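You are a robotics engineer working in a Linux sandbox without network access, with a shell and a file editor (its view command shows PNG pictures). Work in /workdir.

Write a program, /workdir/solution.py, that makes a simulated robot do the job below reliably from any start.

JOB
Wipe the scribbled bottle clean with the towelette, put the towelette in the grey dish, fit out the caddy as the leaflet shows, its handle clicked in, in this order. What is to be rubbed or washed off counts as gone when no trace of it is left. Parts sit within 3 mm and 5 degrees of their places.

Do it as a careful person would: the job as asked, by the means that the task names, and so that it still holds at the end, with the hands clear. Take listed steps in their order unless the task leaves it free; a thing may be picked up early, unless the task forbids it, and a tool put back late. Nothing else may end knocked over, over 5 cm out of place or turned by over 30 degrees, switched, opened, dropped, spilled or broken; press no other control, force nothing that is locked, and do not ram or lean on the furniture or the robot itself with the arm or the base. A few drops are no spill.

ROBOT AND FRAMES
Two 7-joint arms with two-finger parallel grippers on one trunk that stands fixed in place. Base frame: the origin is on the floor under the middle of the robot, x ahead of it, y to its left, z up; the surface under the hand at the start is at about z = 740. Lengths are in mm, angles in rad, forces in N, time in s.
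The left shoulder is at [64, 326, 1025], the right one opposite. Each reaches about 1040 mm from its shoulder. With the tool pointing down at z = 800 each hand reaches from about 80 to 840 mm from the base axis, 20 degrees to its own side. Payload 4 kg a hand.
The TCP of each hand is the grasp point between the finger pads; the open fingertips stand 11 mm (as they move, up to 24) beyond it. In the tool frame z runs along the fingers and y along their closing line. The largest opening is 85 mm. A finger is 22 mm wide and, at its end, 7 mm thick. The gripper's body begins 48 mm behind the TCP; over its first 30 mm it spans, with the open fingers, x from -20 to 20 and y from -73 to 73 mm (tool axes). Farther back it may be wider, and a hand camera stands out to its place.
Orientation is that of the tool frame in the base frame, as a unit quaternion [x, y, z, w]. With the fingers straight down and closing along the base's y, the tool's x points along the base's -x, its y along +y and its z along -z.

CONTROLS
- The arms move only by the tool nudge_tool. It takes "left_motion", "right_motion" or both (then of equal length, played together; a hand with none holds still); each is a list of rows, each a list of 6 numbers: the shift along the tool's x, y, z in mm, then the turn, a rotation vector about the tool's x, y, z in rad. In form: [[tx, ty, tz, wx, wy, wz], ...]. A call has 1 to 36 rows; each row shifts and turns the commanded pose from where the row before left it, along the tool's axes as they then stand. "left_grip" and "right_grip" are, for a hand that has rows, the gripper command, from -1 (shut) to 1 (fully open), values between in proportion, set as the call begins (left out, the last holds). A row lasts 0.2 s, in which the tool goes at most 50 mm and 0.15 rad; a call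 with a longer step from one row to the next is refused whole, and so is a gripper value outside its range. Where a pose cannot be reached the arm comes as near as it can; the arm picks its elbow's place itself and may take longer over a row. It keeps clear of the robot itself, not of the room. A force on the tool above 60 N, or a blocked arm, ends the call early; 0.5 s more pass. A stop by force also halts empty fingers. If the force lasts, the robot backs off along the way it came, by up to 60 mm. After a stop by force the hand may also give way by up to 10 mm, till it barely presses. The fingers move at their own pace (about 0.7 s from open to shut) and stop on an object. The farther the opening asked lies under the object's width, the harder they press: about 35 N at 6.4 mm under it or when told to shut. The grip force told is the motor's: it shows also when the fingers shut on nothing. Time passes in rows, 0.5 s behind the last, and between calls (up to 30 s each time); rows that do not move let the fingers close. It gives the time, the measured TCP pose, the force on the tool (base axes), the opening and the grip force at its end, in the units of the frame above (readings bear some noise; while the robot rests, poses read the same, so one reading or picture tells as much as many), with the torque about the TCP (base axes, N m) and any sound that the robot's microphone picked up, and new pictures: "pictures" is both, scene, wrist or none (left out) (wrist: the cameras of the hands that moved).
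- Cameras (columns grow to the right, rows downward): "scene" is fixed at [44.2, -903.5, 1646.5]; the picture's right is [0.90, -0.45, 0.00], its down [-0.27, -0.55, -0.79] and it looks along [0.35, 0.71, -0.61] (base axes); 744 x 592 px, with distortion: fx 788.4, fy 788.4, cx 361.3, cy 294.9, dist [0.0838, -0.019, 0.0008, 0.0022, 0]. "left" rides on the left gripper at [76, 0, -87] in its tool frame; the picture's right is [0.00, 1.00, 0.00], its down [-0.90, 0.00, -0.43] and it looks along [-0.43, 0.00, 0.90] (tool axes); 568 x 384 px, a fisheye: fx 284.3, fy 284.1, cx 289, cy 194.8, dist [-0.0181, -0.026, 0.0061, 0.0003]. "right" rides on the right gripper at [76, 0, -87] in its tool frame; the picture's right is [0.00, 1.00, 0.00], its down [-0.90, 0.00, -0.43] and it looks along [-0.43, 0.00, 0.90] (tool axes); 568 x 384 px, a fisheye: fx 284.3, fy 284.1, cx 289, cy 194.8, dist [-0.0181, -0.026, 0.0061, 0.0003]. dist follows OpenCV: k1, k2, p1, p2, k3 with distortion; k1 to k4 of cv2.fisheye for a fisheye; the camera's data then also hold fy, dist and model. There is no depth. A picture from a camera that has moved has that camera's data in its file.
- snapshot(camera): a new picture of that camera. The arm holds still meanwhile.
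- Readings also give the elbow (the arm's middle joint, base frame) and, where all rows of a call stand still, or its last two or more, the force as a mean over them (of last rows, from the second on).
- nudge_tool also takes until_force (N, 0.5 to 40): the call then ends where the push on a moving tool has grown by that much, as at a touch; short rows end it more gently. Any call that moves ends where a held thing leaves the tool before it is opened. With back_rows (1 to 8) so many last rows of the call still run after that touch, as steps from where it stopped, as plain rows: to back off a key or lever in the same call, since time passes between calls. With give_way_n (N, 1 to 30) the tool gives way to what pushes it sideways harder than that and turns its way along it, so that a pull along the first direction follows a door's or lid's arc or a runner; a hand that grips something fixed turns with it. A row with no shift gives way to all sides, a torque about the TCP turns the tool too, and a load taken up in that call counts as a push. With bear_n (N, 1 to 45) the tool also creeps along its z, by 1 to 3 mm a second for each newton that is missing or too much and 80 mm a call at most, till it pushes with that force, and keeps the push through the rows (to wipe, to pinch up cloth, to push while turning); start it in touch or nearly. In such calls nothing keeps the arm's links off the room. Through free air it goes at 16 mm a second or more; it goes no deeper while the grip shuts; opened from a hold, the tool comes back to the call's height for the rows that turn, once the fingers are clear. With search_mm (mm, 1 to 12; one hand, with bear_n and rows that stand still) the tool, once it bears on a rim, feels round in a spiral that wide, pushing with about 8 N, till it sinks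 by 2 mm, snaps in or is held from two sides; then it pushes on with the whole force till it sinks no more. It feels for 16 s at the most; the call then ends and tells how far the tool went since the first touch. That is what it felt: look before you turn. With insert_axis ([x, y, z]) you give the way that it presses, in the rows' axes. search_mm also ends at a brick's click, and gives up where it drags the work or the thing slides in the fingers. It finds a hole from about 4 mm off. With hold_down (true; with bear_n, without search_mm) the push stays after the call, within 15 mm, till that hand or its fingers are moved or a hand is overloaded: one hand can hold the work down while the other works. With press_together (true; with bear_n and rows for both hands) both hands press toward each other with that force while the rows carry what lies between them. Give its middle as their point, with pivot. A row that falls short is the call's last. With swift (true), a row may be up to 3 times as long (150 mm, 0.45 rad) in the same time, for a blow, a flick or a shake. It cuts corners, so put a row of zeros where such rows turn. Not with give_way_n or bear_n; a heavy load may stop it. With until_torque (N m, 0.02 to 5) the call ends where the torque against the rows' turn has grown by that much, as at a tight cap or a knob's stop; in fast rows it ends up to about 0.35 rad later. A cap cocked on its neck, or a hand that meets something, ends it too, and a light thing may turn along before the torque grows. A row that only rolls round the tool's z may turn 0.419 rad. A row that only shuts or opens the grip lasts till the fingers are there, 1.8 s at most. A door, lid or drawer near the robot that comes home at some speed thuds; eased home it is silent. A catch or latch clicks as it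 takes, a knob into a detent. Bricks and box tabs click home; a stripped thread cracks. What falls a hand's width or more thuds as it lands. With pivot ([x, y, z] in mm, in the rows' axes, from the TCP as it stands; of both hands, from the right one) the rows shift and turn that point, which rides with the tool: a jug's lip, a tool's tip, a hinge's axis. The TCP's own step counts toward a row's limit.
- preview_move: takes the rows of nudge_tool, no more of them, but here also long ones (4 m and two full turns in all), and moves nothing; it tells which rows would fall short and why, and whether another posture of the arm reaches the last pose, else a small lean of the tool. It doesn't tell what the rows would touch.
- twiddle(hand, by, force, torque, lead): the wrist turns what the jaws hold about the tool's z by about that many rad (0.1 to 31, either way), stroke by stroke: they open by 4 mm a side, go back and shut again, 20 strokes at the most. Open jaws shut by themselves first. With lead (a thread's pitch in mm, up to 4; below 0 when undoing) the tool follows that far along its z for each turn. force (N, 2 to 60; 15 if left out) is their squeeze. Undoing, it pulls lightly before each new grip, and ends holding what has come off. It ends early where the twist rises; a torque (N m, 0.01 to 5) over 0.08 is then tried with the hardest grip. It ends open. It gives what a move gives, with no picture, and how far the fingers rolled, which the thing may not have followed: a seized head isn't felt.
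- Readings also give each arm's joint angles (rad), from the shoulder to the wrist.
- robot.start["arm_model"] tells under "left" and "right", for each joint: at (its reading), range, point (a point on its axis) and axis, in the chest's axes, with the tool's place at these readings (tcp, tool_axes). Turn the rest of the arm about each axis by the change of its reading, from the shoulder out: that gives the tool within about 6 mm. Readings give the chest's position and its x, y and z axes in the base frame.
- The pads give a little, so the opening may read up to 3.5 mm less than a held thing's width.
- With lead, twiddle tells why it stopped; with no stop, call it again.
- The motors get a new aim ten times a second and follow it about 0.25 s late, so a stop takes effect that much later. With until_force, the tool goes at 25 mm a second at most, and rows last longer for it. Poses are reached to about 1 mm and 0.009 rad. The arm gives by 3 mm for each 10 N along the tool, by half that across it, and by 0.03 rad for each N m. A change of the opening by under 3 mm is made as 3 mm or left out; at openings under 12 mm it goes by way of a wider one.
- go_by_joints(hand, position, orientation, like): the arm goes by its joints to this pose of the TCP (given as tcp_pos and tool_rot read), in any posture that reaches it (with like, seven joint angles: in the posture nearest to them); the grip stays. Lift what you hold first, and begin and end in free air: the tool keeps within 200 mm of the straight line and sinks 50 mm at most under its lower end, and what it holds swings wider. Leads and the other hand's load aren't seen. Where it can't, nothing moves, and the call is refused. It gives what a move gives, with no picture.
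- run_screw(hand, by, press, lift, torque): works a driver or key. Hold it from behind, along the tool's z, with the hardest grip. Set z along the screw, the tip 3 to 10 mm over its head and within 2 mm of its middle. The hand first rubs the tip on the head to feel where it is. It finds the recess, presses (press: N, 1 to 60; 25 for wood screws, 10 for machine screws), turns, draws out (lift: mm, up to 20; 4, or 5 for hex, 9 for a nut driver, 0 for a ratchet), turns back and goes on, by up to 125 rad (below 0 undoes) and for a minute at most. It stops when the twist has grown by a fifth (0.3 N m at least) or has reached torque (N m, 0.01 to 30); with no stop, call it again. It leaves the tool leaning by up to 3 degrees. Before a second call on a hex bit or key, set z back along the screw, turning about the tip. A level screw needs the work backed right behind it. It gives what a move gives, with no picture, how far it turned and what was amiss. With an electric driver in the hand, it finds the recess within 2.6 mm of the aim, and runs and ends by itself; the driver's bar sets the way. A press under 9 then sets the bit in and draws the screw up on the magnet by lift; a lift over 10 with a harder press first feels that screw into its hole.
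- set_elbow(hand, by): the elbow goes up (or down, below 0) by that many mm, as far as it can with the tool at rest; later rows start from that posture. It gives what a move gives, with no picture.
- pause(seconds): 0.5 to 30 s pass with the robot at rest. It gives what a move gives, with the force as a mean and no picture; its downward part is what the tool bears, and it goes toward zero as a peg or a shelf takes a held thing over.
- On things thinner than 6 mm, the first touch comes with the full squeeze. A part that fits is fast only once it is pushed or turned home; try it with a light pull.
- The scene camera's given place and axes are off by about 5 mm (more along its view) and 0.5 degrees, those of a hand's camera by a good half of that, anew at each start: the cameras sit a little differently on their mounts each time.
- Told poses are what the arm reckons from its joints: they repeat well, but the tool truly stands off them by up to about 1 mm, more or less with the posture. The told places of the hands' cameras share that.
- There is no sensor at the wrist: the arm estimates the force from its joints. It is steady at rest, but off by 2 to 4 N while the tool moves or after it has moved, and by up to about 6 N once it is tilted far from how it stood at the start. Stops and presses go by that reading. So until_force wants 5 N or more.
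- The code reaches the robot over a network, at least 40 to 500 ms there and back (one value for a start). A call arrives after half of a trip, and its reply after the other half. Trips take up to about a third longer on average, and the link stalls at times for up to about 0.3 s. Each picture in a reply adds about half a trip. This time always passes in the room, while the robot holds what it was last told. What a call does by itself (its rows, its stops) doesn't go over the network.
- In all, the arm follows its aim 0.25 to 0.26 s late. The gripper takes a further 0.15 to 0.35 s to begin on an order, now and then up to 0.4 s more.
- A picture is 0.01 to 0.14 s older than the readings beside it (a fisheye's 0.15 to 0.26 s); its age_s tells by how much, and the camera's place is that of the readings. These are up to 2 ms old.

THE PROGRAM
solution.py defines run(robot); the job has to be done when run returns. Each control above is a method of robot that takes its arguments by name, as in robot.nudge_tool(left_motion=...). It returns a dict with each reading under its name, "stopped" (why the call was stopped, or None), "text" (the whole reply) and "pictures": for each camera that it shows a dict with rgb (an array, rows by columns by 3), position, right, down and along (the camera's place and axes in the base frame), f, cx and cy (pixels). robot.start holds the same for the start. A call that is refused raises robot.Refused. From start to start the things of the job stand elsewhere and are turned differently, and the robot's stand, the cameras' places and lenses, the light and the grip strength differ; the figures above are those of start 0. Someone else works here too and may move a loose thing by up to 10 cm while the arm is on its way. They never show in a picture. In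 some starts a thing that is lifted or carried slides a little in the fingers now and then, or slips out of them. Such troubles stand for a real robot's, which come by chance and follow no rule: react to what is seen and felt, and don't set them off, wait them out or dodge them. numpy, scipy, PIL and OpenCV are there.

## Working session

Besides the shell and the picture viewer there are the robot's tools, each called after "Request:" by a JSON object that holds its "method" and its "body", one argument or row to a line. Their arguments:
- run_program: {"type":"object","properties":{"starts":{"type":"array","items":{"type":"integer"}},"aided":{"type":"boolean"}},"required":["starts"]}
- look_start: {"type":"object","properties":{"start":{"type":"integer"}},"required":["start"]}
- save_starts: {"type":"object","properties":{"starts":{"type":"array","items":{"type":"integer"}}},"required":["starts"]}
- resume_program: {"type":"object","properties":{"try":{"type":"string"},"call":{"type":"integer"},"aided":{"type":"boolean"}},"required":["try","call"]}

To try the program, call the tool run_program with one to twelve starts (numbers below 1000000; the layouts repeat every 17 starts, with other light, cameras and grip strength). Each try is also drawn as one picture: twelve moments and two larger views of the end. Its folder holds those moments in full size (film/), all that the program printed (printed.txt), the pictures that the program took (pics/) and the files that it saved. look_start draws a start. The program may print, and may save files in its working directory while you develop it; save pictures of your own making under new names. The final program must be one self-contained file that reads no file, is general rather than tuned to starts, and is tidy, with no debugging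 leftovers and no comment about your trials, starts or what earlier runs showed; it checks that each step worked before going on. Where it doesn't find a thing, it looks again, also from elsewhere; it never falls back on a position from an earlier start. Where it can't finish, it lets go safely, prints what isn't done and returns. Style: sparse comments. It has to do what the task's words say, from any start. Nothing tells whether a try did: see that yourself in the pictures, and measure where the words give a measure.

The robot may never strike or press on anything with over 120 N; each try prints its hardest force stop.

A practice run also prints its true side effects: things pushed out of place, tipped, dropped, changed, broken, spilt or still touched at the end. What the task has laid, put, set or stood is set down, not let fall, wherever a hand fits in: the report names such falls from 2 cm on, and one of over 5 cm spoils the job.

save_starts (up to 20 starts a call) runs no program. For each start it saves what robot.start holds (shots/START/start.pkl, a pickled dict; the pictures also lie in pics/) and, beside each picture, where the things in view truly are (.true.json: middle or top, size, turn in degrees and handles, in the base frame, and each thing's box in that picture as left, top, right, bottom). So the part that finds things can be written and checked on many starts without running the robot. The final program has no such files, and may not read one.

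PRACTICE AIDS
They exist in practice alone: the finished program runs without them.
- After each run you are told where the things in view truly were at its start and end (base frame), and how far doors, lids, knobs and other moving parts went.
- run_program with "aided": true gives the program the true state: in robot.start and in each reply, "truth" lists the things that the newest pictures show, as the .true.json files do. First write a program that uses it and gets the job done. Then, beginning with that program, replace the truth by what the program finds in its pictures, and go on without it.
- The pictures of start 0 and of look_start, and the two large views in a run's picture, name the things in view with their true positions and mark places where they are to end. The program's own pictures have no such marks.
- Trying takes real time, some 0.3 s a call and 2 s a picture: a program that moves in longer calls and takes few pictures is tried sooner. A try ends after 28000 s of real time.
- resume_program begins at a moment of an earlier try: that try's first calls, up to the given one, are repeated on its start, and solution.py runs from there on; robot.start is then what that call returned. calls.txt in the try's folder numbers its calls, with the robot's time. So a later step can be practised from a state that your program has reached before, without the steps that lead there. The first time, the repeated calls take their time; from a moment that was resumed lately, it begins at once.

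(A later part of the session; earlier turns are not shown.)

```bash
cd /workdir/dev; cat src/30_vision.py src/35_finding.py
```

```text
# ---------------------------------------------------------------- pictures

MOUNT = frame((76, 0, -87.4), (0, 1, 0), unit((-0.431, 0, 0.902)))
WOOD_RGB = np.array([120.0, 90.0, 50.0])


def colour_features(rgb):
    r, g, b = np.moveaxis(np.log(rgb + 6.0), -1, 0)
    return np.stack([(r + g + b) / 3, r - g, g - b], -1)


def colour_table():
    """The chance of each colour class, for 48 levels a channel on a square-root scale."""
    levels = ((np.arange(48) + 0.5) / 48) ** 2 * 300
    features = colour_features(np.stack(np.meshgrid(levels, levels, levels, indexing='ij'), -1).reshape(-1, 3))
    table = np.zeros((len(features), FLOOR + 1))
    for colour, weight, *numbers in PALETTE:
        root = np.zeros((3, 3))
        root[np.triu_indices(3)] = numbers[3:]
        squares = (((features - numbers[:3]) @ root) ** 2).sum(1)
        table[:, colour] += weight * np.prod(np.diag(root)) * (1 + squares / 12) ** -7.5
    return (table / (table.sum(1, keepdims=True) + 0.01)).astype(np.float32)


def likeness():
    """How far each class (columns) may stand for a thing's colour (rows)."""
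    alike = np.eye(PRINT + 1, FLOOR + 1, dtype=np.float32)
    alike[PRINT] = 0.6
    alike[PRINT, [WOOD, BROWN, PALE, CREAM, SKY, FLOOR]] = 0, 0.3, 1, 1, 1, 1
    alike[PALE, [CREAM, SKY, FLOOR]] = 0.9, 0.9, 0.7
    alike[CREAM, [PALE, FLOOR]] = 0.85
    alike[SKY, PALE] = 0.7
    alike[BROWN, WOOD] = 0.35
    alike[DARK, [PURPLE, FLOOR]] = 0.5
    alike[PURPLE, DARK] = 0.6
    return alike


def box_hits(origin, rays, boxes, grow=0.0, rounded=0.0):
    """How far each ray goes before it enters one of the boxes."""
    nearest = np.full(len(rays), np.inf)
    slopes = 1 / np.where(np.abs(rays) < 1e-9, 1e-9, rays)
    for middle, half, radius in boxes:
        size = np.maximum(half + grow - rounded * radius * np.array([1, 1, 0]), 0.3)
        centre, spread = (middle - origin) * slopes, size * np.abs(slopes)
        enter, leave = (centre - spread).max(1), (centre + spread).min(1)
        nearest = np.where((enter < leave) & (enter > 0), np.minimum(nearest, enter), nearest)
    return nearest


class Camera:
    """A hand's fisheye, with the correction of its mount as far as it is known."""

    def __init__(self, picture):
        self.focal, self.centre = np.array([picture['f'], picture['fy']]), np.array([picture['cx'], picture['cy']])
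        self.dist = picture['dist']
        self.size = np.array(picture['rgb'].shape[1::-1])
        self.correction = np.eye(4)
        self.gain = np.ones(3)
        offsets = (np.dstack(np.meshgrid(*[np.arange(1.5, n, 4) for n in self.size])) - self.centre) / self.focal
        angles = np.linspace(0, 1.4, 100)
        angle = np.interp(np.linalg.norm(offsets, axis=-1), self.bent(angles), angles)[..., None]
        self.rays = np.dstack([unit(offsets) * np.sin(angle), np.cos(angle)])
        self.lit = angle[..., 0] < 1.04

    def bent(self, angle):
        a, (k1, k2, k3, k4) = angle * angle, self.dist
        return angle * (1 + a * (k1 + a * (k2 + a * (k3 + a * k4))))

    def project(self, points):
        """Pixel columns and rows of points in the camera's axes, and whether the picture holds them."""
        x, y, z = np.moveaxis(points, -1, 0)
        radius = np.sqrt(x * x + y * y) + 1e-6
        angle = np.arctan2(radius, z)
        scale = self.bent(angle) / radius
        u, v = x * scale * self.focal[0] + self.centre[0], y * scale * self.focal[1] + self.centre[1]
        inside = (angle < 1.04) & (u > 1) & (u < self.size[0] - 2) & (v > 1) & (v < self.size[1] - 2)
        return np.where(inside, u, 0), np.where(inside, v, 0), inside


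class View:
    """A picture of a hand's camera, with its colours evened out on the table's wood."""
    table = match = None

    def __init__(self, camera, picture, tcp, balls, number):
        self.camera, self.number = camera, number
        self.told = frame(tcp, picture['right'], picture['along'])
        self.told = shift(tcp) @ turn(rotvec(self.told)) @ shift(MOUNT[:3, :3].T @ MOUNT[:3, 3])
        self.robot = self.ball_depth(*balls)
        self.raw = picture['rgb']
        small = cv2.resize(self.raw, None, fx=0.25, fy=0.25, interpolation=cv2.INTER_AREA)[camera.lit] + 1.0
        red, green = small[:, 0] / small[:, 1], small[:, 1] / small[:, 2]
        wood = small[(red > 1.17) & (red < 1.75) & (green > 1.35) & (green < 2.9) & (small[:, 1] > 22)]
        if len(wood) > 300:
            camera.gain = WOOD_RGB / np.median(wood, 0)
        self.gain = camera.gain
        if View.table is None:
            View.table = colour_table()
            View.match = View.table @ likeness().T
        levels = np.minimum(np.sqrt(self.rgb() / 300) * 48, 47).astype(np.int32)
        self.codes = (levels[..., 0] * 48 + levels[..., 1]) * 48 + levels[..., 2]
        self.depths = {}
        self.over_table = np.ones_like(camera.lit)

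    def rgb(self):
        return cv2.GaussianBlur(self.raw * self.gain.astype(np.float32), (0, 0), 0.7)

    @property
    def pose(self):
        return self.told @ self.camera.correction

    @property
    def eye(self):
        return self.pose[:3, 3]

    def project(self, points):
        return self.camera.project(carry(inverse(self.pose), points))

    def code(self, u, v):
        return self.codes[(v + 0.5).astype(int), (u + 0.5).astype(int)]

    def ground(self):
        """Where the ray of every fourth pixel meets the table's plane."""
        rays = self.camera.rays @ self.pose[:3, :3].T
        return self.eye + rays * (self.eye[2] - TABLE) / np.maximum(-rays[..., 2:], 1e-3)

    def ball_depth(self, middles, radii):
        middles = carry(inverse(self.pose), middles)
        ahead = (middles[:, 2] > 0) & (np.linalg.norm(middles, axis=1) > radii + 8)
        middles, radii = middles[ahead].astype(np.float32), radii[ahead].astype(np.float32) + 1.5
        along = self.camera.rays.astype(np.float32) @ middles.T
        inside = along ** 2 - (middles ** 2).sum(1) + radii ** 2
        depth = np.where((inside > 0) & (along > 0), along - radii, np.inf).min(-1, initial=np.inf)
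        behind_fingers = np.arange(len(depth))[:, None] > 0.72 * len(depth)
        return np.where(behind_fingers, ndimage.minimum_filter(depth, 7), depth)

    def depth(self, thing):
        """The distance to a thing's boxes, for every fourth pixel."""
        key = np.round(inverse(thing.pose) @ self.pose * (200, 200, 200, 0.5)).tobytes()
        if self.depths.get(thing, (None,))[0] != key:
            T = inverse(thing.pose) @ self.pose
            rays = self.camera.rays.reshape(-1, 3) @ T[:3, :3].T
            depth = np.full(len(rays), np.inf, np.float32)
            along = rays @ (thing.middle - T[:3, 3])
            near = ((thing.middle - T[:3, 3]) ** 2).sum() - along ** 2 < (np.linalg.norm(thing.half) + 5) ** 2
            depth[near] = box_hits(T[:3, 3], rays[near], thing.boxes, 1.5)
            self.depths[thing] = key, depth.reshape(self.camera.lit.shape)
        return self.depths[thing][1]


def coarse(grid, u, v):
    return grid[(v / 4).astype(int), (u / 4).astype(int)]


# ---------------------------------------------------------------- finding things

FACE_X, FACE_Z = np.arange(-18, 18.1, 0.5), np.arange(3, 96, 0.5)
MOUNT_PLAY = np.array([2.5, 2.5, 4, 0.005, 0.005, 0.005])


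def twist(steps):
    return stacked(Rotation.from_rotvec(steps[..., 3:].reshape(-1, 3)), steps[..., :3].reshape(-1, 3))


def twist_rows(T, points, ways):
    """How a twist of the frame T moves the points along the ways."""
    local, ways = carry(inverse(T), points), ways @ T[:3, :3]
    return np.c_[ways, np.cross(local, ways)]


class Sight:
    """What one view can tell about one thing, given what else is known to stand in it."""

    def __init__(self, view, thing, others):
        self.view, self.thing = view, thing
        self.near = view.robot
        self.trust = np.where(view.over_table, 1.0, 0.1 if thing.colour in (PALE, PRINT) else 0.6)
        for other in others:
            if other.pose is not None and other.since <= view.number:
                view.depth(other)
            if other in view.depths:
                depth = view.depths[other][1]
                self.near = np.minimum(self.near, depth)
                if other.colour in (thing.colour, PRINT):
                    covered = ndimage.binary_dilation(np.isfinite(depth))
                    self.trust[covered] = 0.4 if other.colour == PRINT and thing.colour != PALE else 0.1

    def evidence(self, poses):
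        """For each pose: the pixels that fit the thing less those that don't, and all that should show it."""
        thing, view = self.thing, self.view
        seen_from = (inverse(view.pose) @ poses).astype(np.float32)
        turned = seen_from[:, :3, :3].transpose(0, 2, 1)
        points = thing.points.astype(np.float32) @ turned + seen_from[:, None, :3, 3]
        facing = -np.einsum('nsi,nsi->ns', thing.normals.astype(np.float32) @ turned, points)
        distance = np.sqrt(np.einsum('nsi,nsi->ns', points, points))
        u, v, shown = view.camera.project(points)
        shown &= (facing > 0) & (coarse(self.near, u, v) > distance - 8)
        pixels = shown * facing * thing.patch * view.camera.focal[0] ** 2 / np.maximum(distance, 60) ** 3
        fit = 2 * View.match[view.code(u, v), thing.colours] - 1
        return (pixels * np.where(fit > 0, fit * coarse(self.trust, u, v), fit)).sum(1), pixels.sum(1)

    def skin(self, pose, points, normals):
        """The colours at points of the thing's surface, and how squarely each is seen."""
        view = self.view
        toward = carry(inverse(pose), view.eye) - points
        u, v, shown = view.project(carry(pose, points))
        shown &= coarse(self.near, u, v) > np.linalg.norm(toward, axis=-1) - 8
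        rgb = cv2.remap(view.rgb(), u.astype(np.float32), v.astype(np.float32), cv2.INTER_LINEAR)
        return rgb, shown * np.maximum((unit(toward) * normals).sum(-1), 0)

    def marks(self, pose):
        """Where thin light lines lie on the front of the scribbled bottle, and where that can be told."""
        x, z = np.meshgrid(FACE_X, FACE_Z)
        bulge = np.clip((np.abs(x) - 10) / 17, 0, 1)
        rgb, square = self.skin(pose, np.dstack([x, -1 - 15 * np.sqrt(1 - bulge ** 2), z]), (0, -1, 0))
        level = np.log(cv2.GaussianBlur(rgb[..., 1], (0, 0), 0.8) + 12)
        clear = ndimage.minimum_filter(square, (13, 5)) > 0.2
        return clear * (level - ndimage.grey_opening(ndimage.median_filter(level, 3), (19, 1))), clear

    def edges(self, pose):
        """Points of the outline and of colour borders in plain view, their outward ways, and both colours."""
        thing, view = self.thing, self.view
        eye = carry(inverse(pose), view.eye)
        toward = unit(eye - thing.edge_points)
        front = np.einsum('nfi,ni->nf', thing.edge_faces[..., :3], toward) > 0
        colours = thing.edge_faces[..., 3].astype(int)
        border = front.all(1) & (colours[:, 0] != colours[:, 1])
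        across = np.cross(toward, thing.edge_runs)
        length = np.linalg.norm(across, axis=1)
        keep = ((front[:, 0] != front[:, 1]) | border) & (length > 0.3 * np.linalg.norm(thing.edge_runs, axis=1))
        points, border, length = thing.edge_points[keep], border[keep], length[keep]
        ways = unit(across[keep]) * np.where(front[keep, :1], 1, -1)
        inner = np.where(front[keep, 0], *colours[keep].T)
        outer = np.where(border, colours[keep, 1], -1)
        distance = np.linalg.norm(points - eye, axis=1)
        beside = box_hits(eye, unit(points + 3 * ways - eye), thing.boxes, -0.5, 0.3)
        keep = border | np.isinf(beside) | ((beside > distance - 6) & (inner != thing.colour))
        points, ways = carry(pose, points), ways @ pose[:3, :3].T
        u, v, shown = view.project(points)
        keep &= shown & (coarse(ndimage.minimum_filter(self.near, 3), u, v) > distance - 8)
        return points[keep], ways[keep], inner[keep], outer[keep], length[keep]

    def measure(self, pose, reach):
        """Looks across each edge for the place where it truly lies.

        Returns the points, their outward ways in pixels a millimetre, the pixels that each is off, and weights.
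        """
        view = self.view
        points, ways, inner, outer, length = self.edges(pose)
        if not len(points):
            return points, ways, length, length
        scale = view.camera.focal[0] / np.linalg.norm(points - view.eye, axis=1)[:, None]
        steps = np.arange(-reach - 3, reach + 3.5)
        u, v, shown = view.project(points[:, None] + steps[:, None] * (ways / scale)[:, None])
        codes = view.code(u, v)
        own = np.where(outer[:, None] < 0, View.match[codes, inner[:, None]],
                       (1 + View.table[codes, inner[:, None]] - View.table[codes, outer[:, None]]) / 2)
        drop = (own[:, 1:-5] + own[:, 2:-4] - own[:, 4:-2] - own[:, 5:-1]) / 2
        best = (drop * np.exp(-0.5 * (steps[3:-3] / (reach + 1)) ** 2)).argmax(1)
        rows = np.arange(len(points))
        window = rows[:, None], best[:, None] + np.arange(7)
        rgb = cv2.remap(view.raw, *(a[window].astype(np.float32) for a in (u, v)), cv2.INTER_LINEAR) ** 2.0
        slope = np.einsum('nsi,ni->ns', np.diff(rgb, axis=1), unit(rgb[:, 5] - rgb[:, 1]))
        slope = np.maximum(slope * (0.5, 1, 1, 1, 1, 0.5), 0) ** 2 + 1e-6
        off = best - reach + slope @ (np.arange(6) - 2.5) / slope.sum(1)
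        found = (drop[rows, best] > 0.3) & shown.all(1)
        return points, ways * scale, off, found * np.minimum(length * scale[:, 0] / 4, 1)


class Scene:
    """The things of the job, the pictures of them, and the search for their poses."""

    def __init__(self):
        self.bottles = make_bottles()
        self.scribbled = self.bottles[0]
        self.dividers = (make_divider('long divider', 113.5), make_divider('first short divider', 69.5),
                         make_divider('second short divider', 69.5))
        self.handle, self.caddy, self.dish = make_handle(), make_caddy(), make_dish()
        self.stand, self.leaflet, self.towelette = make_stand(), make_leaflet(), make_towelette()
        self.slots = dict(zip((self.handle, *self.dividers),
                              (shift(0, 60, 6), shift(0, 20, 5), shift(0, -20, 5), shift(0, -60, 5))))
        self.things = [self.leaflet, self.caddy, self.dish, self.stand, self.towelette, *self.slots, *self.bottles]
        self.views = []
        self.count = 0
        self.table_sides = None
        self.random = np.random.default_rng(1)

    def add_view(self, camera, picture, tcp, balls):
        view = View(camera, picture, tcp, balls, self.count)
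        if self.table_sides is not None:
            view.over_table = self.inside_table(view.ground()) > 6
        self.count += 1
        self.views = self.views[-15:] + [view]
        return view

    def inside_table(self, points):
        return -(points[..., :2] @ self.table_sides[:, :2].T + self.table_sides[:, 2]).max(-1)

    def find_table(self, views):
        grid = np.stack(np.meshgrid(np.arange(100, 1200, 8), np.arange(-800, 1000, 8), TABLE), -1)[:, :, 0]
        wood = np.zeros(grid.shape[:2])
        for view in views:
            u, v, shown = view.project(grid)
            wood = np.maximum(wood, shown * View.table[view.code(u, v), WOOD])
        labels, count = ndimage.label(ndimage.binary_opening(wood > 0.8, np.ones((4, 4))))
        if not count:
            raise Trouble('the table is not in view')
        top = labels == 1 + np.bincount(labels.ravel())[1:].argmax()
        self.table_sides = ConvexHull(grid[top][:, :2]).equations
        for view in self.views:
            view.over_table = self.inside_table(view.ground()) > 6

    def sights(self, thing, views):
        return [Sight(view, thing, [other for other in self.things if other is not thing]) for view in views]

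    @staticmethod
    def score(sights, poses):
        return np.concatenate([sum(sight.evidence(poses[i:i + 400])[0] for sight in sights)
                               for i in range(0, len(poses), 400)])

    @staticmethod
    def agreement(sights, pose):
        """The share of a thing's pixels that fit, from -1 to 1, and their number."""
        fit, pixels = np.sum([sight.evidence(pose[None]) for sight in sights], 0)[:, 0]
        return fit / max(pixels, 1), pixels

    def spots(self, sights, probes, size, around=None, radius=np.inf, count=8):
        """Places over which the views agree with the probes, each a height and a colour."""
        heights, colours = np.array(probes).T
        grid = np.stack(np.meshgrid(np.arange(150, 1050, 8), np.arange(-650, 700, 8), heights), -1)
        valid = self.inside_table(grid[:, :, 0]) > 0
        if around is not None:
            valid &= np.linalg.norm(grid[:, :, 0, :2] - around[:2], axis=-1) < radius
        votes, points = np.zeros(valid.shape), grid[valid]
        for sight in sights:
            u, v, shown = sight.view.project(points)
            shown &= coarse(sight.near, u, v) > np.linalg.norm(points - sight.view.eye, axis=-1) - 25
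            fit = View.match[sight.view.code(u, v), colours.astype(int)]
            votes[valid] += (shown * (fit * coarse(sight.trust, u, v) - 0.4 * (1 - fit))).sum(1)
        votes = ndimage.gaussian_filter(np.maximum(votes, 0), max(size / 16, 0.8))
        peaks = np.argwhere((votes == ndimage.maximum_filter(votes, 2 * round(size / 16) + 3)) & (votes > 0))
        peaks = peaks[np.argsort(-votes[tuple(peaks.T)])[:count]]
        return grid[peaks[:, 0], peaks[:, 1], 0, :2]

    @staticmethod
    def resting(spots, rest, middle, yaws=12):
        """Poses of a thing at rest, with a point of it over each spot."""
        rest = shift(*-carry(rest, middle)[:2], 0) @ rest
        return np.array([upright(x, y, TABLE, 2 * math.pi * k / yaws) @ rest
                         for x, y in spots for k in range(yaws)]).reshape(-1, 4, 4)

    def climb(self, sights, poses, steps, rounds=11):
        """Improves the best of the poses by ever smaller random steps, and returns the winner."""
        middle = sights[0].thing.middle
        scores = self.score(sights, poses)
        for k in range(rounds):
            best = np.argsort(-scores)[:max(round(20 * 0.72 ** k), 2)]
            poses, brood = poses[best], 14 + 2 * k
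            draws = self.random.normal(size=(len(poses), brood, 6)) * steps * 0.76 ** k
            draws *= self.random.random(draws.shape) < 0.7
            draws[:, 0] = 0
            moves, young = twist(draws), np.repeat(poses, brood, 0)
            centres = carry(young, middle[None])[:, 0]
            moves[:, :3, 3] += centres - np.einsum('nij,nj->ni', moves[:, :3, :3], centres)
            young = moves @ young
            scores = self.score(sights, young).reshape(-1, brood)
            poses, scores = young[np.arange(len(poses)) * brood + scores.argmax(1)], scores.max(1)
        return poses[scores.argmax()]

    def adjust(self, fits, reaches=(6, 4, 2, 2), cameras=()):
        """Fits outlines by least squares. Each fit is (sights, pose, pivot, play of a twist about the pivot).

        The mounts of the cameras named are corrected too. Returns the poses.
        """
        play = np.concatenate([fit[3] for fit in fits] + [MOUNT_PLAY] * len(cameras))
        state = np.zeros((len(fits) + len(cameras), 6))
        for row, camera in zip(state[len(fits):], cameras):
            row[:] = *camera.correction[:3, 3], *rotvec(camera.correction)
        poses = [fit[1] for fit in fits]
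        for reach in reaches:
            blocks, offs, weights = [np.zeros((0, len(play)))], [[]], [[]]
            for i, (sights, _, pivot, _) in enumerate(fits):
                for sight in sights:
                    points, ways, off, weight = sight.measure(poses[i], reach)
                    rows = np.zeros((len(off), *state.shape))
                    rows[:, i] = twist_rows(pivot, points, ways)
                    if sight.view.camera in cameras:
                        rows[:, len(fits) + cameras.index(sight.view.camera)] = -twist_rows(sight.view.pose, points, ways)
                    blocks.append(rows.reshape(len(off), len(play)))
                    offs.append(off)
                    weights.append(weight * min(1, 30 / max(weight.sum(), 1)))
            rows, off, weight = np.vstack(blocks), np.concatenate(offs), np.concatenate(weights)
            step = np.zeros(len(play))
            for width in reach * np.array([0.8, 0.5, 0.35, 0.35]):
                pull = weight / (1 + ((off - rows @ step) / width) ** 2) / 0.7 ** 2
                step = np.linalg.solve(rows.T * pull @ rows + np.diag(play ** -2.0),
                                       rows.T @ (pull * off) - state.ravel() / play ** 2)
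            state += step.reshape(state.shape)
            moves = twist(state)
            poses = [pivot @ move @ inverse(pivot) @ pose for move, (_, pose, pivot, _) in zip(moves, fits)]
            for camera, move in zip(cameras, moves[len(fits):]):
                camera.correction = move
        return poses

    @staticmethod
    def outline_share(sights, pose):
        """The share of a thing's edges that are found where they should be."""
        found = [sight.measure(pose, 2) for sight in sights]
        hits = sum(((weight > 0) & (np.abs(off) < 1.6)).sum() for _, _, off, weight in found)
        return hits / max(sum(len(off) for _, _, off, _ in found), 10)

    def search(self, thing, views, around=None, radius=np.inf, rests=None):
        """The best pose of a thing that rests on the table, and how well it fits."""
        sights, poses = self.sights(thing, views), []
        for rest in rests or thing.rests[:1]:
            points = carry(rest, thing.points)
            axis = carry(rest, thing.middle) * np.c_[np.ones((4, 2)), (0.25, 0.8, 1.4, 1.95)]
            colours = thing.colours[np.linalg.norm(points - axis[:, None], axis=-1).argmin(1)]
            spots = self.spots(sights, np.c_[TABLE + axis[:, 2], colours], np.sort(thing.half)[1], around, radius)
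            poses.append(self.resting(spots, rest, thing.middle))
        poses = np.concatenate(poses)
        if not len(poses):
            return None, -1
        size = min(max(thing.half.max() / 6, 10), 25)
        pose = self.climb(sights, poses, np.array([size, size, 0, 0, 0, 0.25]))
        return pose, self.agreement(sights, pose)[0]

    def tumbled(self, sights, around, radius, last):
        """The best pose of a thing that may lean or lie on something in any way."""
        thing = sights[0].thing
        anchor = np.array([0, 0, 130.0]) if thing is self.handle else thing.middle
        colour = PALE if thing is self.handle else thing.colour
        turns = Rotation.random(260, random_state=self.random)
        seeds = [stacked(turns, (x, y, z) - turns.apply(anchor))
                 for z in TABLE + np.array([20, 45, 75, 105, 140])
                 for x, y in self.spots(sights, [(z, colour)], 20, around, radius, 3)]
        seeds += [] if last is None else [[raised(last, dz) for dz in range(-100, 1, 4)]]
        if not seeds:
            return None
        poses = np.concatenate(seeds)
        poses = poses[carry(poses, thing.points[::6])[..., 2].min(1) > TABLE - 12]
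        return self.climb(sights, poses, np.array([12, 12, 12, 0.3, 0.3, 0.3]), 15) if len(poses) else None

    def cloth_heap(self, pose, views):
        """The middle of the pale patch on the table near a pose, or None."""
        steps = np.arange(-110, 111, 4)
        grid = pose[:3, 3] + np.stack(np.meshgrid(steps, steps, 6), -1)[:, :, 0]
        votes = np.zeros(grid.shape[:2])
        for sight in self.sights(self.towelette, views):
            u, v, shown = sight.view.project(grid)
            shown &= coarse(sight.near, u, v) > np.linalg.norm(grid - sight.view.eye, axis=-1) - 10
            fit = 2 * View.match[sight.view.code(u, v), PALE] - 1
            votes += shown * np.where(fit > 0, fit * (coarse(sight.trust, u, v) > 0.5), 1.5 * fit)
        depth = ndimage.distance_transform_edt(np.pad(votes > 0.3, 1))[1:-1, 1:-1]
        return grid[depth > 0.75 * depth.max()].mean(0) if depth.max() > 3.5 else None

    def find_leaflet(self, views):
        """The leaflet leans back at the far side of the table."""
        sights = self.sights(self.leaflet, views)
        poses = np.array([upright(x, y, TABLE, yaw - math.pi / 2) for x in range(700, 1100, 30)
                          for y in range(-400, 500, 40) for yaw in (-0.3, 0, 0.3)])
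        return self.climb(sights, poses, np.array([20, 25, 0, 0, 0, 0.12]))

    def find_kit(self, views, members):
        """Finds the stand by the parts that wait in it."""
        kit = make_kit({thing: self.slots[thing] for thing in members})
        others = [thing for thing in self.things if thing is not self.stand and thing not in members]
        sights = [Sight(view, kit, others) for view in views]
        sleeve = carry(self.slots[self.handle], (0, 0, 130))
        poses = self.resting(self.spots(sights, [(TABLE + sleeve[2], PALE)], 24, count=12), np.eye(4), sleeve, 48)
        if self.stand.pose is not None:
            poses = np.concatenate([poses, [self.stand.pose]])
        if not len(poses):
            return None, -1
        pose = self.climb(sights, poses, np.array([12, 12, 0, 0, 0, 0.08]), 13)
        return pose, self.agreement(sights, pose)[0]
```

```bash
cd /workdir/dev; cat src/40_cell.py src/50_plan.py
```

```text
# ---------------------------------------------------------------- looking

SURVEY = {'right': ((480, -300, -90), (600, -90, -90), (620, -350, 90), (480, -110, 90)),
          'left': ((560, 330, 90), (590, 90, 90), (460, 230, -90), (580, 480, -90))}


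def aimed(eye, target, up):
    """The tool pose whose camera, at eye, shows the target above the fingers."""
    way = unit(target - eye)
    return frame(eye, unit(up - way * (up @ way)), way) @ turn(0, 0.26, 0) @ shift(-MOUNT[:3, 3])


class Cell(Scene):
    """The robot in the scene: it takes pictures and keeps track of where things are."""

    def __init__(self, robot):
        super().__init__()
        self.robot, self.reply = robot, dict(robot.start)
        self.hands = self.left, self.right = Hand(self, 'left'), Hand(self, 'right')
        self.cameras = {hand.side: Camera(robot.start['pictures'][hand.side]) for hand in self.hands}
        self.bundle = make_bundle()
        self.walls = [block((-300, 110), (-280, 280), (0, 1110))]
        self.waiting = list(self.slots)
        self.fitted = []
        self.sounds = []

    def call(self, name, **arguments):
        try:
            reply = getattr(self.robot, name)(**arguments)
        except self.robot.Refused as refusal:
            raise Trouble(f'{name} was refused: {refusal}')
        self.reply.update(reply)
        self.sounds += [line for line in reply['text'].splitlines() if line.startswith('heard')]
        return reply

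    def holder(self, thing):
        return next((hand for hand in self.hands if hand.load is thing), None)

    def distance(self, points, radii, ignore=(), floor=TABLE - 1.5):
        """The free distance round each ball."""
        free = points[:, 2] - floor
        for wall in self.walls:
            free = np.minimum(free, box_distance(points, wall))
        for thing in self.things:
            if thing.pose is not None and thing not in ignore:
                local = carry(inverse(thing.pose), points)
                near = (np.abs(local - thing.middle) - thing.half).max(1) < radii + 80
                if near.any():
                    free[near] = np.minimum(free[near], thing.distance(local[near]))
        return free - radii

    def look(self, hand):
        """Takes a picture, and doubts every thing that it does not show in its place."""
        hand.send([hand.aim], pictures='wrist')
        balls = [h.balls(h.load is self.bundle) for h in self.hands]
        view = self.add_view(self.cameras[hand.side], self.reply['pictures'][hand.side], hand.reading('tcp_pos'),
                             (np.vstack([b[0] for b in balls]), np.concatenate([b[1] for b in balls])))
        for h in self.hands:
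            if h.load not in (None, self.bundle):
                pose = h.at @ inverse(h.grasp)
                distance, angle = gap(pose, h.load.pose)
                h.load.moved(pose, view.number if distance > 0.5 or angle > 0.004 else h.load.since, IN_HAND)
        for thing in self.things:
            if thing.pose is None or thing.doubted or thing in (self.stand, self.leaflet) or self.holder(thing):
                continue
            if thing in self.dividers and thing in self.fitted:
                continue
            sight = self.sights(thing, [view])[0]
            sight.trust[:] = 1
            share, pixels = self.agreement([sight], thing.pose)
            if pixels > 300 and share < (0.45 if thing in (self.caddy, self.dish) else -0.2):
                self.doubt(thing, view.number)
        return view

    def doubt(self, thing, since):
        thing.doubted, thing.since, thing.front_known = True, since, False

    def views_of(self, thing, most=8):
        return [view for view in self.views if view.number >= thing.since][-most:]

    def hidden(self, eye, points, ignore=()):
        """The share of the points that something hides from the eye."""
        lengths = np.linalg.norm(points - eye, axis=1)
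        rays, hit = (points - eye) / lengths[:, None], np.zeros(len(points), bool)
        for thing in self.things:
            if thing.pose is not None and thing not in ignore:
                hit |= box_hits(carry(inverse(thing.pose), eye), rays @ thing.pose[:3, :3], thing.boxes) < lengths - 6
        for hand in self.hands:
            if hand.busy:
                middles, radii = hand.balls(False)
                along = np.clip(rays @ (middles - eye).T, 0, lengths[:, None])
                hit |= (np.linalg.norm(eye + along[..., None] * rays[:, None] - middles, axis=-1) < radii).any(1)
        return hit.mean()

    def peek(self, points, reach=260, heights=(1.45, 1.15, 0.85), toward=None, unlike=(), ignore=()):
        """Brings a free camera to where it sees the points, if possible from a new side, and takes a picture."""
        points = np.atleast_2d(points)
        target, options = points.mean(0), []
        for height in heights:
            for side in np.arange(-math.pi, math.pi, math.pi / 8):
                way = math.cos(height) * heading(side + (toward or 0)) + math.sin(height) * UP
                eye = target + reach * way
                cost = 5 * self.hidden(eye, points, ignore) + (0 if toward is None else 2.5 * abs(side))
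                cost += sum(6 * max(way @ unit(view.eye - target) - 0.6, 0) for view in unlike)
                poses = np.array([aimed(eye, target, heading(a)) for a in np.arange(8) * math.pi / 4])
                for hand in self.hands:
                    if not hand.busy and hand.load in (None, self.bundle):
                        effort = np.linalg.norm(eye - hand.aim[:3, 3]) / 600 + (hand.load is not None)
                        rolls = posture(hand.shoulder, np.array([hand.aim, *poses]))[4]
                        spins = np.abs(rolls[1:] - rolls[0])
                        options += [(cost + effort + 0.25 * spin + 3 * max(0.3 - slack, 0), hand, T)
                                    for T, spin, slack in zip(poses, spins, hand.slack(poses)) if slack > 0.04]
        tries = 0
        for _, hand, T in sorted(options, key=lambda option: option[0]):
            apart = 5.0 if hand.other.busy else None
            if hand.room(T[None], FULL_OPENING, hand.load, hand.grasp, apart=apart)[0] < 22:
                continue
            if not hand.other.busy and np.linalg.norm(hand.other.at[:2, 3] - target[:2]) < 250:
                hand.other.park()
            try:
                hand.travel(T, None if hand.load else FULL_OPENING)
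            except NoWay:
                tries += 1
                if tries == 4:
                    break
            else:
                return self.look(hand)
        raise Trouble('no camera gets a view of the place')

    def tour(self):
        """Pictures of the whole table from above."""
        views = []
        for hand in (self.right, self.left):
            if hand.busy or hand.load not in (None, self.bundle):
                continue
            if not hand.other.busy:
                hand.other.park()
            for x, y, yaw in SURVEY[hand.side]:
                try:
                    hand.travel(hanging((x, y, 1085), math.radians(yaw)), None if hand.load else FULL_OPENING)
                except NoWay:
                    continue
                views.append(self.look(hand))
        return views

    def survey(self):
        """Finds everything and corrects the mounts of both cameras on the way."""
        self.left.raise_elbow(self.left.rest)
        x, y, yaw = SURVEY['right'][0]
        self.right.raise_elbow(hanging((x, y, 1085), math.radians(yaw)))
        views = self.tour()
        self.find_table(views)
        shares = {}
        for thing in (self.caddy, self.leaflet, self.dish, self.towelette, self.stand, *self.bottles, self.leaflet):
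            if thing is self.leaflet:
                thing.pose = self.find_leaflet(views)
            elif thing is self.stand:
                pose, shares[thing] = self.find_kit(views, self.waiting)
                self.set_stand(pose, 0)
            else:
                thing.pose, shares[thing] = self.search(thing, views)
        sure = [thing for thing in (self.caddy, self.dish, *self.bottles, *self.slots)
                if shares[self.stand if thing in self.slots else thing] > 0.25]
        fits = [(self.sights(thing, views), thing.pose, thing.pivot, thing.play) for thing in sure]
        for thing, pose in zip(sure, self.adjust(fits, (6, 4, 3, 2, 2), list(self.cameras.values()))):
            thing.pose = pose
        for thing, share in shares.items():
            if share <= 0.25:
                self.doubt(self.handle if thing is self.stand else thing, 0)
        self.clear_doubts()
        self.fence()

    def fence(self):
        """What lies beyond the things of the job has not been looked at, so the hands keep out of it."""
        corners = np.vstack([carry(thing.pose, thing.balls[:, :3]) for thing in self.things])
        far, left, right = corners[:, 0].max(), corners[:, 1].max() + 90, min(corners[:, 1].min(), -420) - 110
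        self.walls += [block((0, 1500), (left, 1500), (0, 870)), block((0, 1500), (-1500, right), (0, 870)),
                       block((far + 20, 2000), (-1500, 1500), (0, 2000))]

    def set_stand(self, pose, since):
        if pose is not None:
            self.stand.moved(pose, since, STANDING)
            for thing in self.waiting:
                thing.moved(pose @ self.slots[thing], since, IN_SLOT)

    def set_caddy(self, pose, since):
        """What is in the caddy goes with it."""
        for thing in self.fitted:
            thing.pose = pose @ inverse(self.caddy.pose) @ thing.pose
            thing.since = max(thing.since, since)
        self.caddy.moved(pose, since, STANDING)

    def track(self, thing, most=8):
        """Refines a thing's pose on the pictures since it last moved; the newest must show it there."""
        view = self.views[-1]
        newest = self.sights(thing, [view])
        if not thing.doubted:
            pose = self.adjust([(newest, thing.pose, thing.pivot, thing.play)], (9, 5, 3, 2))[0]
            if self.outline_share(newest, pose) < 0.3:
                self.doubt(thing, view.number)
        if thing.doubted:
            raise Trouble(f'the {thing.name} is not where it was')
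        if np.linalg.norm(carry(pose, thing.middle) - thing.centre) > 3.5:
            thing.since = view.number
        views = self.views_of(thing, most)
        if len(views) > 1:
            pose = self.adjust([(self.sights(thing, views), pose, thing.pivot, thing.play)], (3, 2))[0]
        if thing is self.caddy:
            self.set_caddy(pose, thing.since)
        thing.pose = pose

    def check_grasp(self, hand):
        """Measures how the load sits in the fingers; it may have slid or tipped."""
        thing, tool = hand.load, hand.at
        sights = self.sights(thing, self.views_of(thing, 4))
        down = -tool[2, :3] * (1, 0, 1)
        steps = np.array([(*slide * down, 0, tip, 0) for slide in np.arange(-4, 34, 2.0)
                          for tip in np.arange(-9, 10) * 0.04])
        poses = tool @ twist(steps) @ inverse(hand.grasp)
        pixels = self.agreement(sights, thing.pose)[1]
        scores = self.score(sights, poses) / max(pixels, 1) - np.abs(steps) @ (0.004, 0, 0.004, 0, 0.4, 0)
        pose = self.adjust([(sights, poses[scores.argmax()], tool, IN_HAND)], (8, 5, 3, 2, 2))[0]
        hand.astray = self.outline_share(sights, pose) < 0.25 and pixels > 300
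        if hand.astray:
            raise Trouble(f'the {thing.name} hangs awry in the fingers')
        thing.pose, hand.grasp = pose, inverse(pose) @ tool

    def clear_doubts(self):
        for _ in range(3):
            for thing in self.things:
                if thing.doubted:
                    self.locate(thing)

    def locate(self, thing):
        """Finds a thing that has fallen or was moved, looking from more and more places."""
        last, thing.pose = thing.pose, None
        target = np.array([560.0, 0, TABLE + 30]) if last is None else carry(last, thing.middle)
        around = None if last is None else target.copy()
        try:
            for attempt in range(9):
                if attempt == 4:
                    views, around = self.tour(), None
                else:
                    target[2] = min(target[2], TABLE + 50)
                    cloud = target + np.array([(0, 0, 0), (50, 0, 0), (-50, 0, 0), (0, 50, 0), (0, -50, 0)])
                    self.peek(cloud, 310, unlike=self.views_of(thing, 2), ignore=(thing,))
                    views = self.views_of(thing, 3 + attempt // 2)
                if len(views) < 2:
                    continue
                pose, play, sure = self.hunt(thing, views, around, last)
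                if sure:
                    break
                if pose is not None:
                    target = carry(pose, thing.middle)
            else:
                raise GiveUp(f'the {thing.name} cannot be found')
        finally:
            thing.pose = last
        self.found(thing, pose, play, views[0].number)

    def hunt(self, thing, views, around, last):
        """The likeliest pose of a thing, the play that this pose has, and whether the pictures bear it out."""
        sights, guesses = self.sights(thing, views), []
        radius = np.inf if around is None else 330
        if thing in self.waiting:
            stand = self.find_kit(views, self.waiting)[0]
            guesses += [] if stand is None else [(stand @ self.slots[thing], IN_SLOT, 1.1)]
        guesses.append((self.search(thing, views, around, radius, thing.rests)[0], STANDING, 1.1))
        if thing.grasps:
            guesses.append((self.tumbled(sights, around, radius, last), LOOSE, 1.0))
        best = -np.inf, None, None
        for pose, play, favour in guesses:
            if pose is not None:
                thing.pose = pose
                pose = self.adjust([(sights, pose, thing.pivot, play)], (5, 3, 2))[0]
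                thing.pose = None
                best = max(best, (favour * self.score(sights, pose[None])[0], pose, play), key=lambda b: b[0])
        _, pose, play = best
        if pose is None:
            return None, None, False
        seen = [self.agreement([sight], pose) for sight in sights]
        seen = [share for share, pixels in seen if pixels > 200]
        if thing is self.towelette:
            return pose, play, len(seen) > 1 and self.cloth_heap(pose, views) is not None
        outline = self.outline_share(sights, pose)
        return pose, play, len(seen) > 1 and min(seen) > -0.2 and np.mean(seen) > 0.1 and outline > 0.35

    def found(self, thing, pose, play, since):
        if thing is self.caddy:
            self.set_caddy(pose, since)
        elif play is IN_SLOT:
            self.set_stand(upright(*carry(pose, -self.slots[thing][:3, 3])[:2], TABLE, yaw_of(pose)), since)
        for group in (self.fitted, self.waiting):
            if thing in group and play is not IN_SLOT:
                group.remove(thing)
        thing.moved(pose, since, play)


# ---------------------------------------------------------------- planning

TABLE_LIFT, SLOT_LIFT, LOOSE_LIFT, CADDY_LIFT = 14.0, 30.0, 50.0, 82.0
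RELAY_COST = 3.0


def run_in(tool, length, count=6):
    return np.array([tool @ shift(0, 0, -d) for d in np.linspace(0, length, count)])


class Berth:
    """A pose of a thing, and what it costs each hand (rows) to hold it there by each grasp (columns).

    The costs go by reach at first; the room round a grasp is looked at only when that grasp is about to win.
    """

    def __init__(self, cell, thing, grasps, pose, lift, extra=0.0):
        self.cell, self.thing, self.grasps, self.pose, self.lift = cell, thing, grasps, pose, lift
        self.tools = pose @ np.array([grasp.pose for grasp in grasps])
        backs = self.tools.copy()
        backs[:, :3, 3] -= self.tools[:, :3, 2] * [[grasp.run_in] for grasp in grasps]
        slack = np.array([np.min([hand.slack(T) for T in (self.tools, backs, raised(self.tools, lift))], 0)
                          for hand in cell.hands])
        lean = np.arccos(np.clip(-self.tools[:, 2, 2], -1, 1))
        own = np.array([grasp.cost for grasp in grasps])
        self.cost = np.where(slack > 0.02, 5 * np.maximum(0.25 - slack, 0) + 0.2 * lean + own / 2, np.inf) + extra
        self.cost[[hand.load not in (None, thing) for hand in cell.hands]] = np.inf
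        self.checked = np.zeros(self.cost.shape, bool)

    def room(self, hand, grasp):
        tool = self.pose @ grasp.pose
        rise = np.array([raised(tool, dz) for dz in np.linspace(0, self.lift, 4)])
        return min(hand.room(poses, opening, ignore=(self.thing,), apart=None).min()
                   for poses, opening in ((run_in(tool, grasp.run_in), grasp.opening), (rise, grasp.width)))

    def check(self, i, j):
        """Adds the cost of tight room; tells whether it was known already."""
        if self.checked[i, j]:
            return True
        room = self.room(self.cell.hands[i], self.grasps[j])
        self.cost[i, j] += 0.2 * max(7 - room, 0) if room > 0.4 else np.inf
        self.checked[i, j] = True
        return False

    def best(self, i, count):
        """The cheapest grasps of one hand."""
        while True:
            order = [j for j in np.argsort(self.cost[i])[:count] if np.isfinite(self.cost[i, j])]
            if all([self.check(i, j) for j in order]):
                return order


def link(source, targets, thorough=True):
    """The cheapest carry from a berth to one of the targets: (cost, hand's index, grasp's index, target)."""
    while True:
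        totals = source.cost + np.array([target.cost for target in targets])
        k, i, j = np.unravel_index(totals.argmin(), totals.shape)
        if not thorough or not np.isfinite(totals[k, i, j]) or source.check(i, j) and targets[k].check(i, j):
            return totals[k, i, j], i, j, targets[k]


def cheapest(options, price):
    """The option of least price, and that price. price(option, thorough) is a lower bound unless it is thorough."""
    bounds = [price(option, False) for option in options]
    best = np.inf, None
    for tried, k in enumerate(np.argsort(bounds)):
        if bounds[k] >= best[0] or tried > 12 and best[1] is not None:
            break
        best = min(best, (price(options[k], True), options[k]), key=lambda pair: pair[0])
    return best


class Planner(Cell):
    """Chooses hands, grasps and places to put things down between two grasps."""

    def lift_of(self, thing):
        if thing in self.waiting:
            return SLOT_LIFT
        if self.over_caddy(thing):
            return CADDY_LIFT
        return LOOSE_LIFT if thing.play is LOOSE else TABLE_LIFT

    def over_caddy(self, thing):
        local = carry(inverse(self.caddy.pose) @ thing.pose, thing.balls[:, :3])
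        return (np.abs(local[:, :2]) < (115, 71)).all(1).any()

    def source(self, thing):
        """The berth that a thing is in; for a thing in hand, the grasp as measured is its last column."""
        hand = self.holder(thing)
        if hand is None:
            failures = np.array([grasp.failures for grasp in thing.grasps])
            return Berth(self, thing, thing.grasps, thing.pose, self.lift_of(thing), 1.2 * failures)
        held = copy.copy(hand.hold)
        held.pose = hand.grasp
        source = Berth(self, thing, [*thing.grasps, held], thing.pose, 0.0, np.inf)
        source.cost[self.hands.index(hand), -1] = 0.0
        source.checked[:] = True
        return source

    def targets(self, source, goals, lift, role):
        extra = np.array([1.2 * grasp.failures if grasp.role == role else np.inf for grasp in source.grasps])
        return [Berth(self, source.thing, source.grasps, pose, lift, extra + cost) for pose, cost in goals]

    def free_spots(self, thing, count=14):
        """Open places on the table, each with a cost, the best first."""
        spots = np.stack(np.meshgrid(np.arange(300, 760, 20), np.arange(-420, 421, 20), TABLE + 3), -1).reshape(-1, 3)
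        room = np.minimum(self.distance(spots, np.zeros(len(spots)), (thing,), 0.0), self.inside_table(spots) - 30)
        cost = np.maximum(120 - room, 0) / 50 + np.linalg.norm(spots[:, :2] - (440, 0), axis=1) / 500
        cost[room < 45] = np.inf
        chosen = []
        while len(chosen) < count and np.isfinite(cost.min()):
            chosen.append((spots[cost.argmin(), :2], cost.min()))
            cost[np.linalg.norm(spots[:, :2] - chosen[-1][0], axis=1) < 75] = np.inf
        return chosen

    def relays(self, source, rests):
        """Berths on the open table."""
        thing, berths = source.thing, []
        for spot, cost in self.free_spots(thing):
            cost += np.linalg.norm(spot - thing.centre[:2]) / 700 + 0.3 * self.random.random()
            for pose in np.concatenate([self.resting([spot], rest, thing.middle, 8) for rest in rests]):
                points = carry(pose, thing.balls[:, :3])
                free = self.distance(points, thing.balls[:, 3], (thing,), 0.0).min()
                if free > 15 and self.inside_table(points).min() > 30:
                    berths.append(Berth(self, thing, source.grasps, pose, TABLE_LIFT, cost / 2))
        return berths

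    def plan(self, thing, goals, lift, role):
        """The next move toward one of the goals, each a pose and a cost.

        A move is (kind, hand, grasp, pose of the thing, the other hand's grasp).
        """
        source = self.source(thing)
        goals = self.targets(source, goals, lift, role)
        upright_rest = thing in self.bottles

        def move(kind, carried):
            _, i, j, berth = carried
            return kind, self.hands[i], source.grasps[j], berth.pose, None

        direct = link(source, goals)
        if direct[0] < RELAY_COST:
            return move('goal', direct)
        if upright_rest:
            cost, relay = cheapest(self.relays(source, thing.rests[:1]), lambda berth, thorough:
                                   link(source, [berth], thorough)[0] + link(berth, goals, thorough)[0])
            if cost + 1 < direct[0]:
                return move('rest', link(source, [relay]))
        if np.isfinite(direct[0]) and (upright_rest or direct[0] < 2 * RELAY_COST):
            return move('goal', direct)
        handed = None if upright_rest else self.hand_over(source, goals)
        if handed:
            return handed
        if np.isfinite(direct[0]):
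            return move('goal', direct)
        for rests in (thing.rests[:1], thing.rests[1:]):
            aside = self.aside(source, rests)
            if aside:
                return move('rest', aside)
        handed = self.hand_over(source, self.relays(source, thing.rests)[::5]) if self.holder(thing) else None
        if handed:
            return handed
        raise NoWay(f'there is no way to move the {thing.name}')

    def aside(self, source, rests):
        """A carry to an open place where the thing is easy to take again."""
        def price(berth, thorough):
            choices = np.minimum(np.isfinite(berth.cost).mean(1), 0.4).sum()
            return link(source, [berth], thorough)[0] + 6 * (0.8 - choices)

        berth = cheapest(self.relays(source, rests), price)[1] if rests else None
        return berth and link(source, [berth])

    def hand_over(self, source, goals):
        """A move that passes the thing from one hand to the other, in the air."""
        options = []
        for i in (0, 1):
            takes = {k: goal.cost[1 - i, k] for goal in goals for k in goal.best(1 - i, 8)}
            options += [(source.cost[i, j] + cost, i, j, k) for j in source.best(i, 14) for k, cost in takes.items()]
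        tries = 0
        for _, i, j, k in sorted(options):
            given, taken = source.grasps[j], source.grasps[k]
            if tries < 25 and self.fingers_apart(given, taken) > 3:
                tries += 1
                pose = self.meeting(source.thing, self.hands[i], given, taken)
                if pose is not None:
                    return 'pass', self.hands[i], given, pose, taken
        return None

    @staticmethod
    def fingers_apart(given, taken):
        """The least gap between two grippers while one comes in and the other goes."""
        def balls(grasp, opening, length):
            shape = hand_balls(opening)
            poses = run_in(grasp.pose, length, 4 if length else 1)
            return carry(poses, shape[:, :3]).reshape(-1, 3), np.tile(shape[:, 3], len(poses))

        return min(ball_gaps(balls(a, a.width, 0), balls(b, b.opening, b.run_in)).min()
                   for a, b in ((given, taken), (taken, given)))

    def meeting(self, thing, giver, given, taken, count=4000):
        """A low pose in the air at which both hands reach the thing, or None."""
        taker, draw = giver.other, self.random
        between_tools = unit(given.pose[:3, 2] + taken.pose[:3, 2])
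        level = Rotation.align_vectors([-UP], [between_tools])[0]
        turns = (Rotation.from_rotvec(draw.normal(size=(count, 3)) * (0.3, 0.3, 0))
                 * Rotation.from_rotvec(draw.uniform(-math.pi, math.pi, (count, 1)) * UP) * level)
        points = draw.uniform((350, -200, TABLE + 60), (620, 200, TABLE + 280), (count, 3))
        poses = stacked(turns, points - turns.apply(thing.middle))
        slack = np.min([hand.slack(poses @ grasp.pose @ shift(0, 0, -back))
                        for hand, grasp in ((giver, given), (taker, taken)) for back in (0, grasp.run_in)], 0)
        cost = 6 * np.maximum(0.3 - slack, 0) + (points[:, 2] - TABLE) / 150 + np.abs(points[:, 0] - 480) / 300
        for pose in [poses[k] for k in np.argsort(cost) if slack[k] > 0.06][:80]:
            ways = [(hand, run_in(pose @ grasp.pose, grasp.run_in, 3), grasp.opening)
                    for hand, grasp in ((giver, given), (taker, taken))]
            if giver.room(ways[0][1][:1], given.width, thing, given.pose, apart=None)[0] < 25:
                continue
            if min(hand.room(*way, ignore=(thing,), apart=None).min() for hand, *way in ways) < 18:
                continue
            first, second = (hand.swept(*way) for hand, *way in ways)
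            arm = first[1] > 35
            if ball_gaps((first[0][arm], first[1][arm]), second).min() > 25:
                return pose
        return None
```

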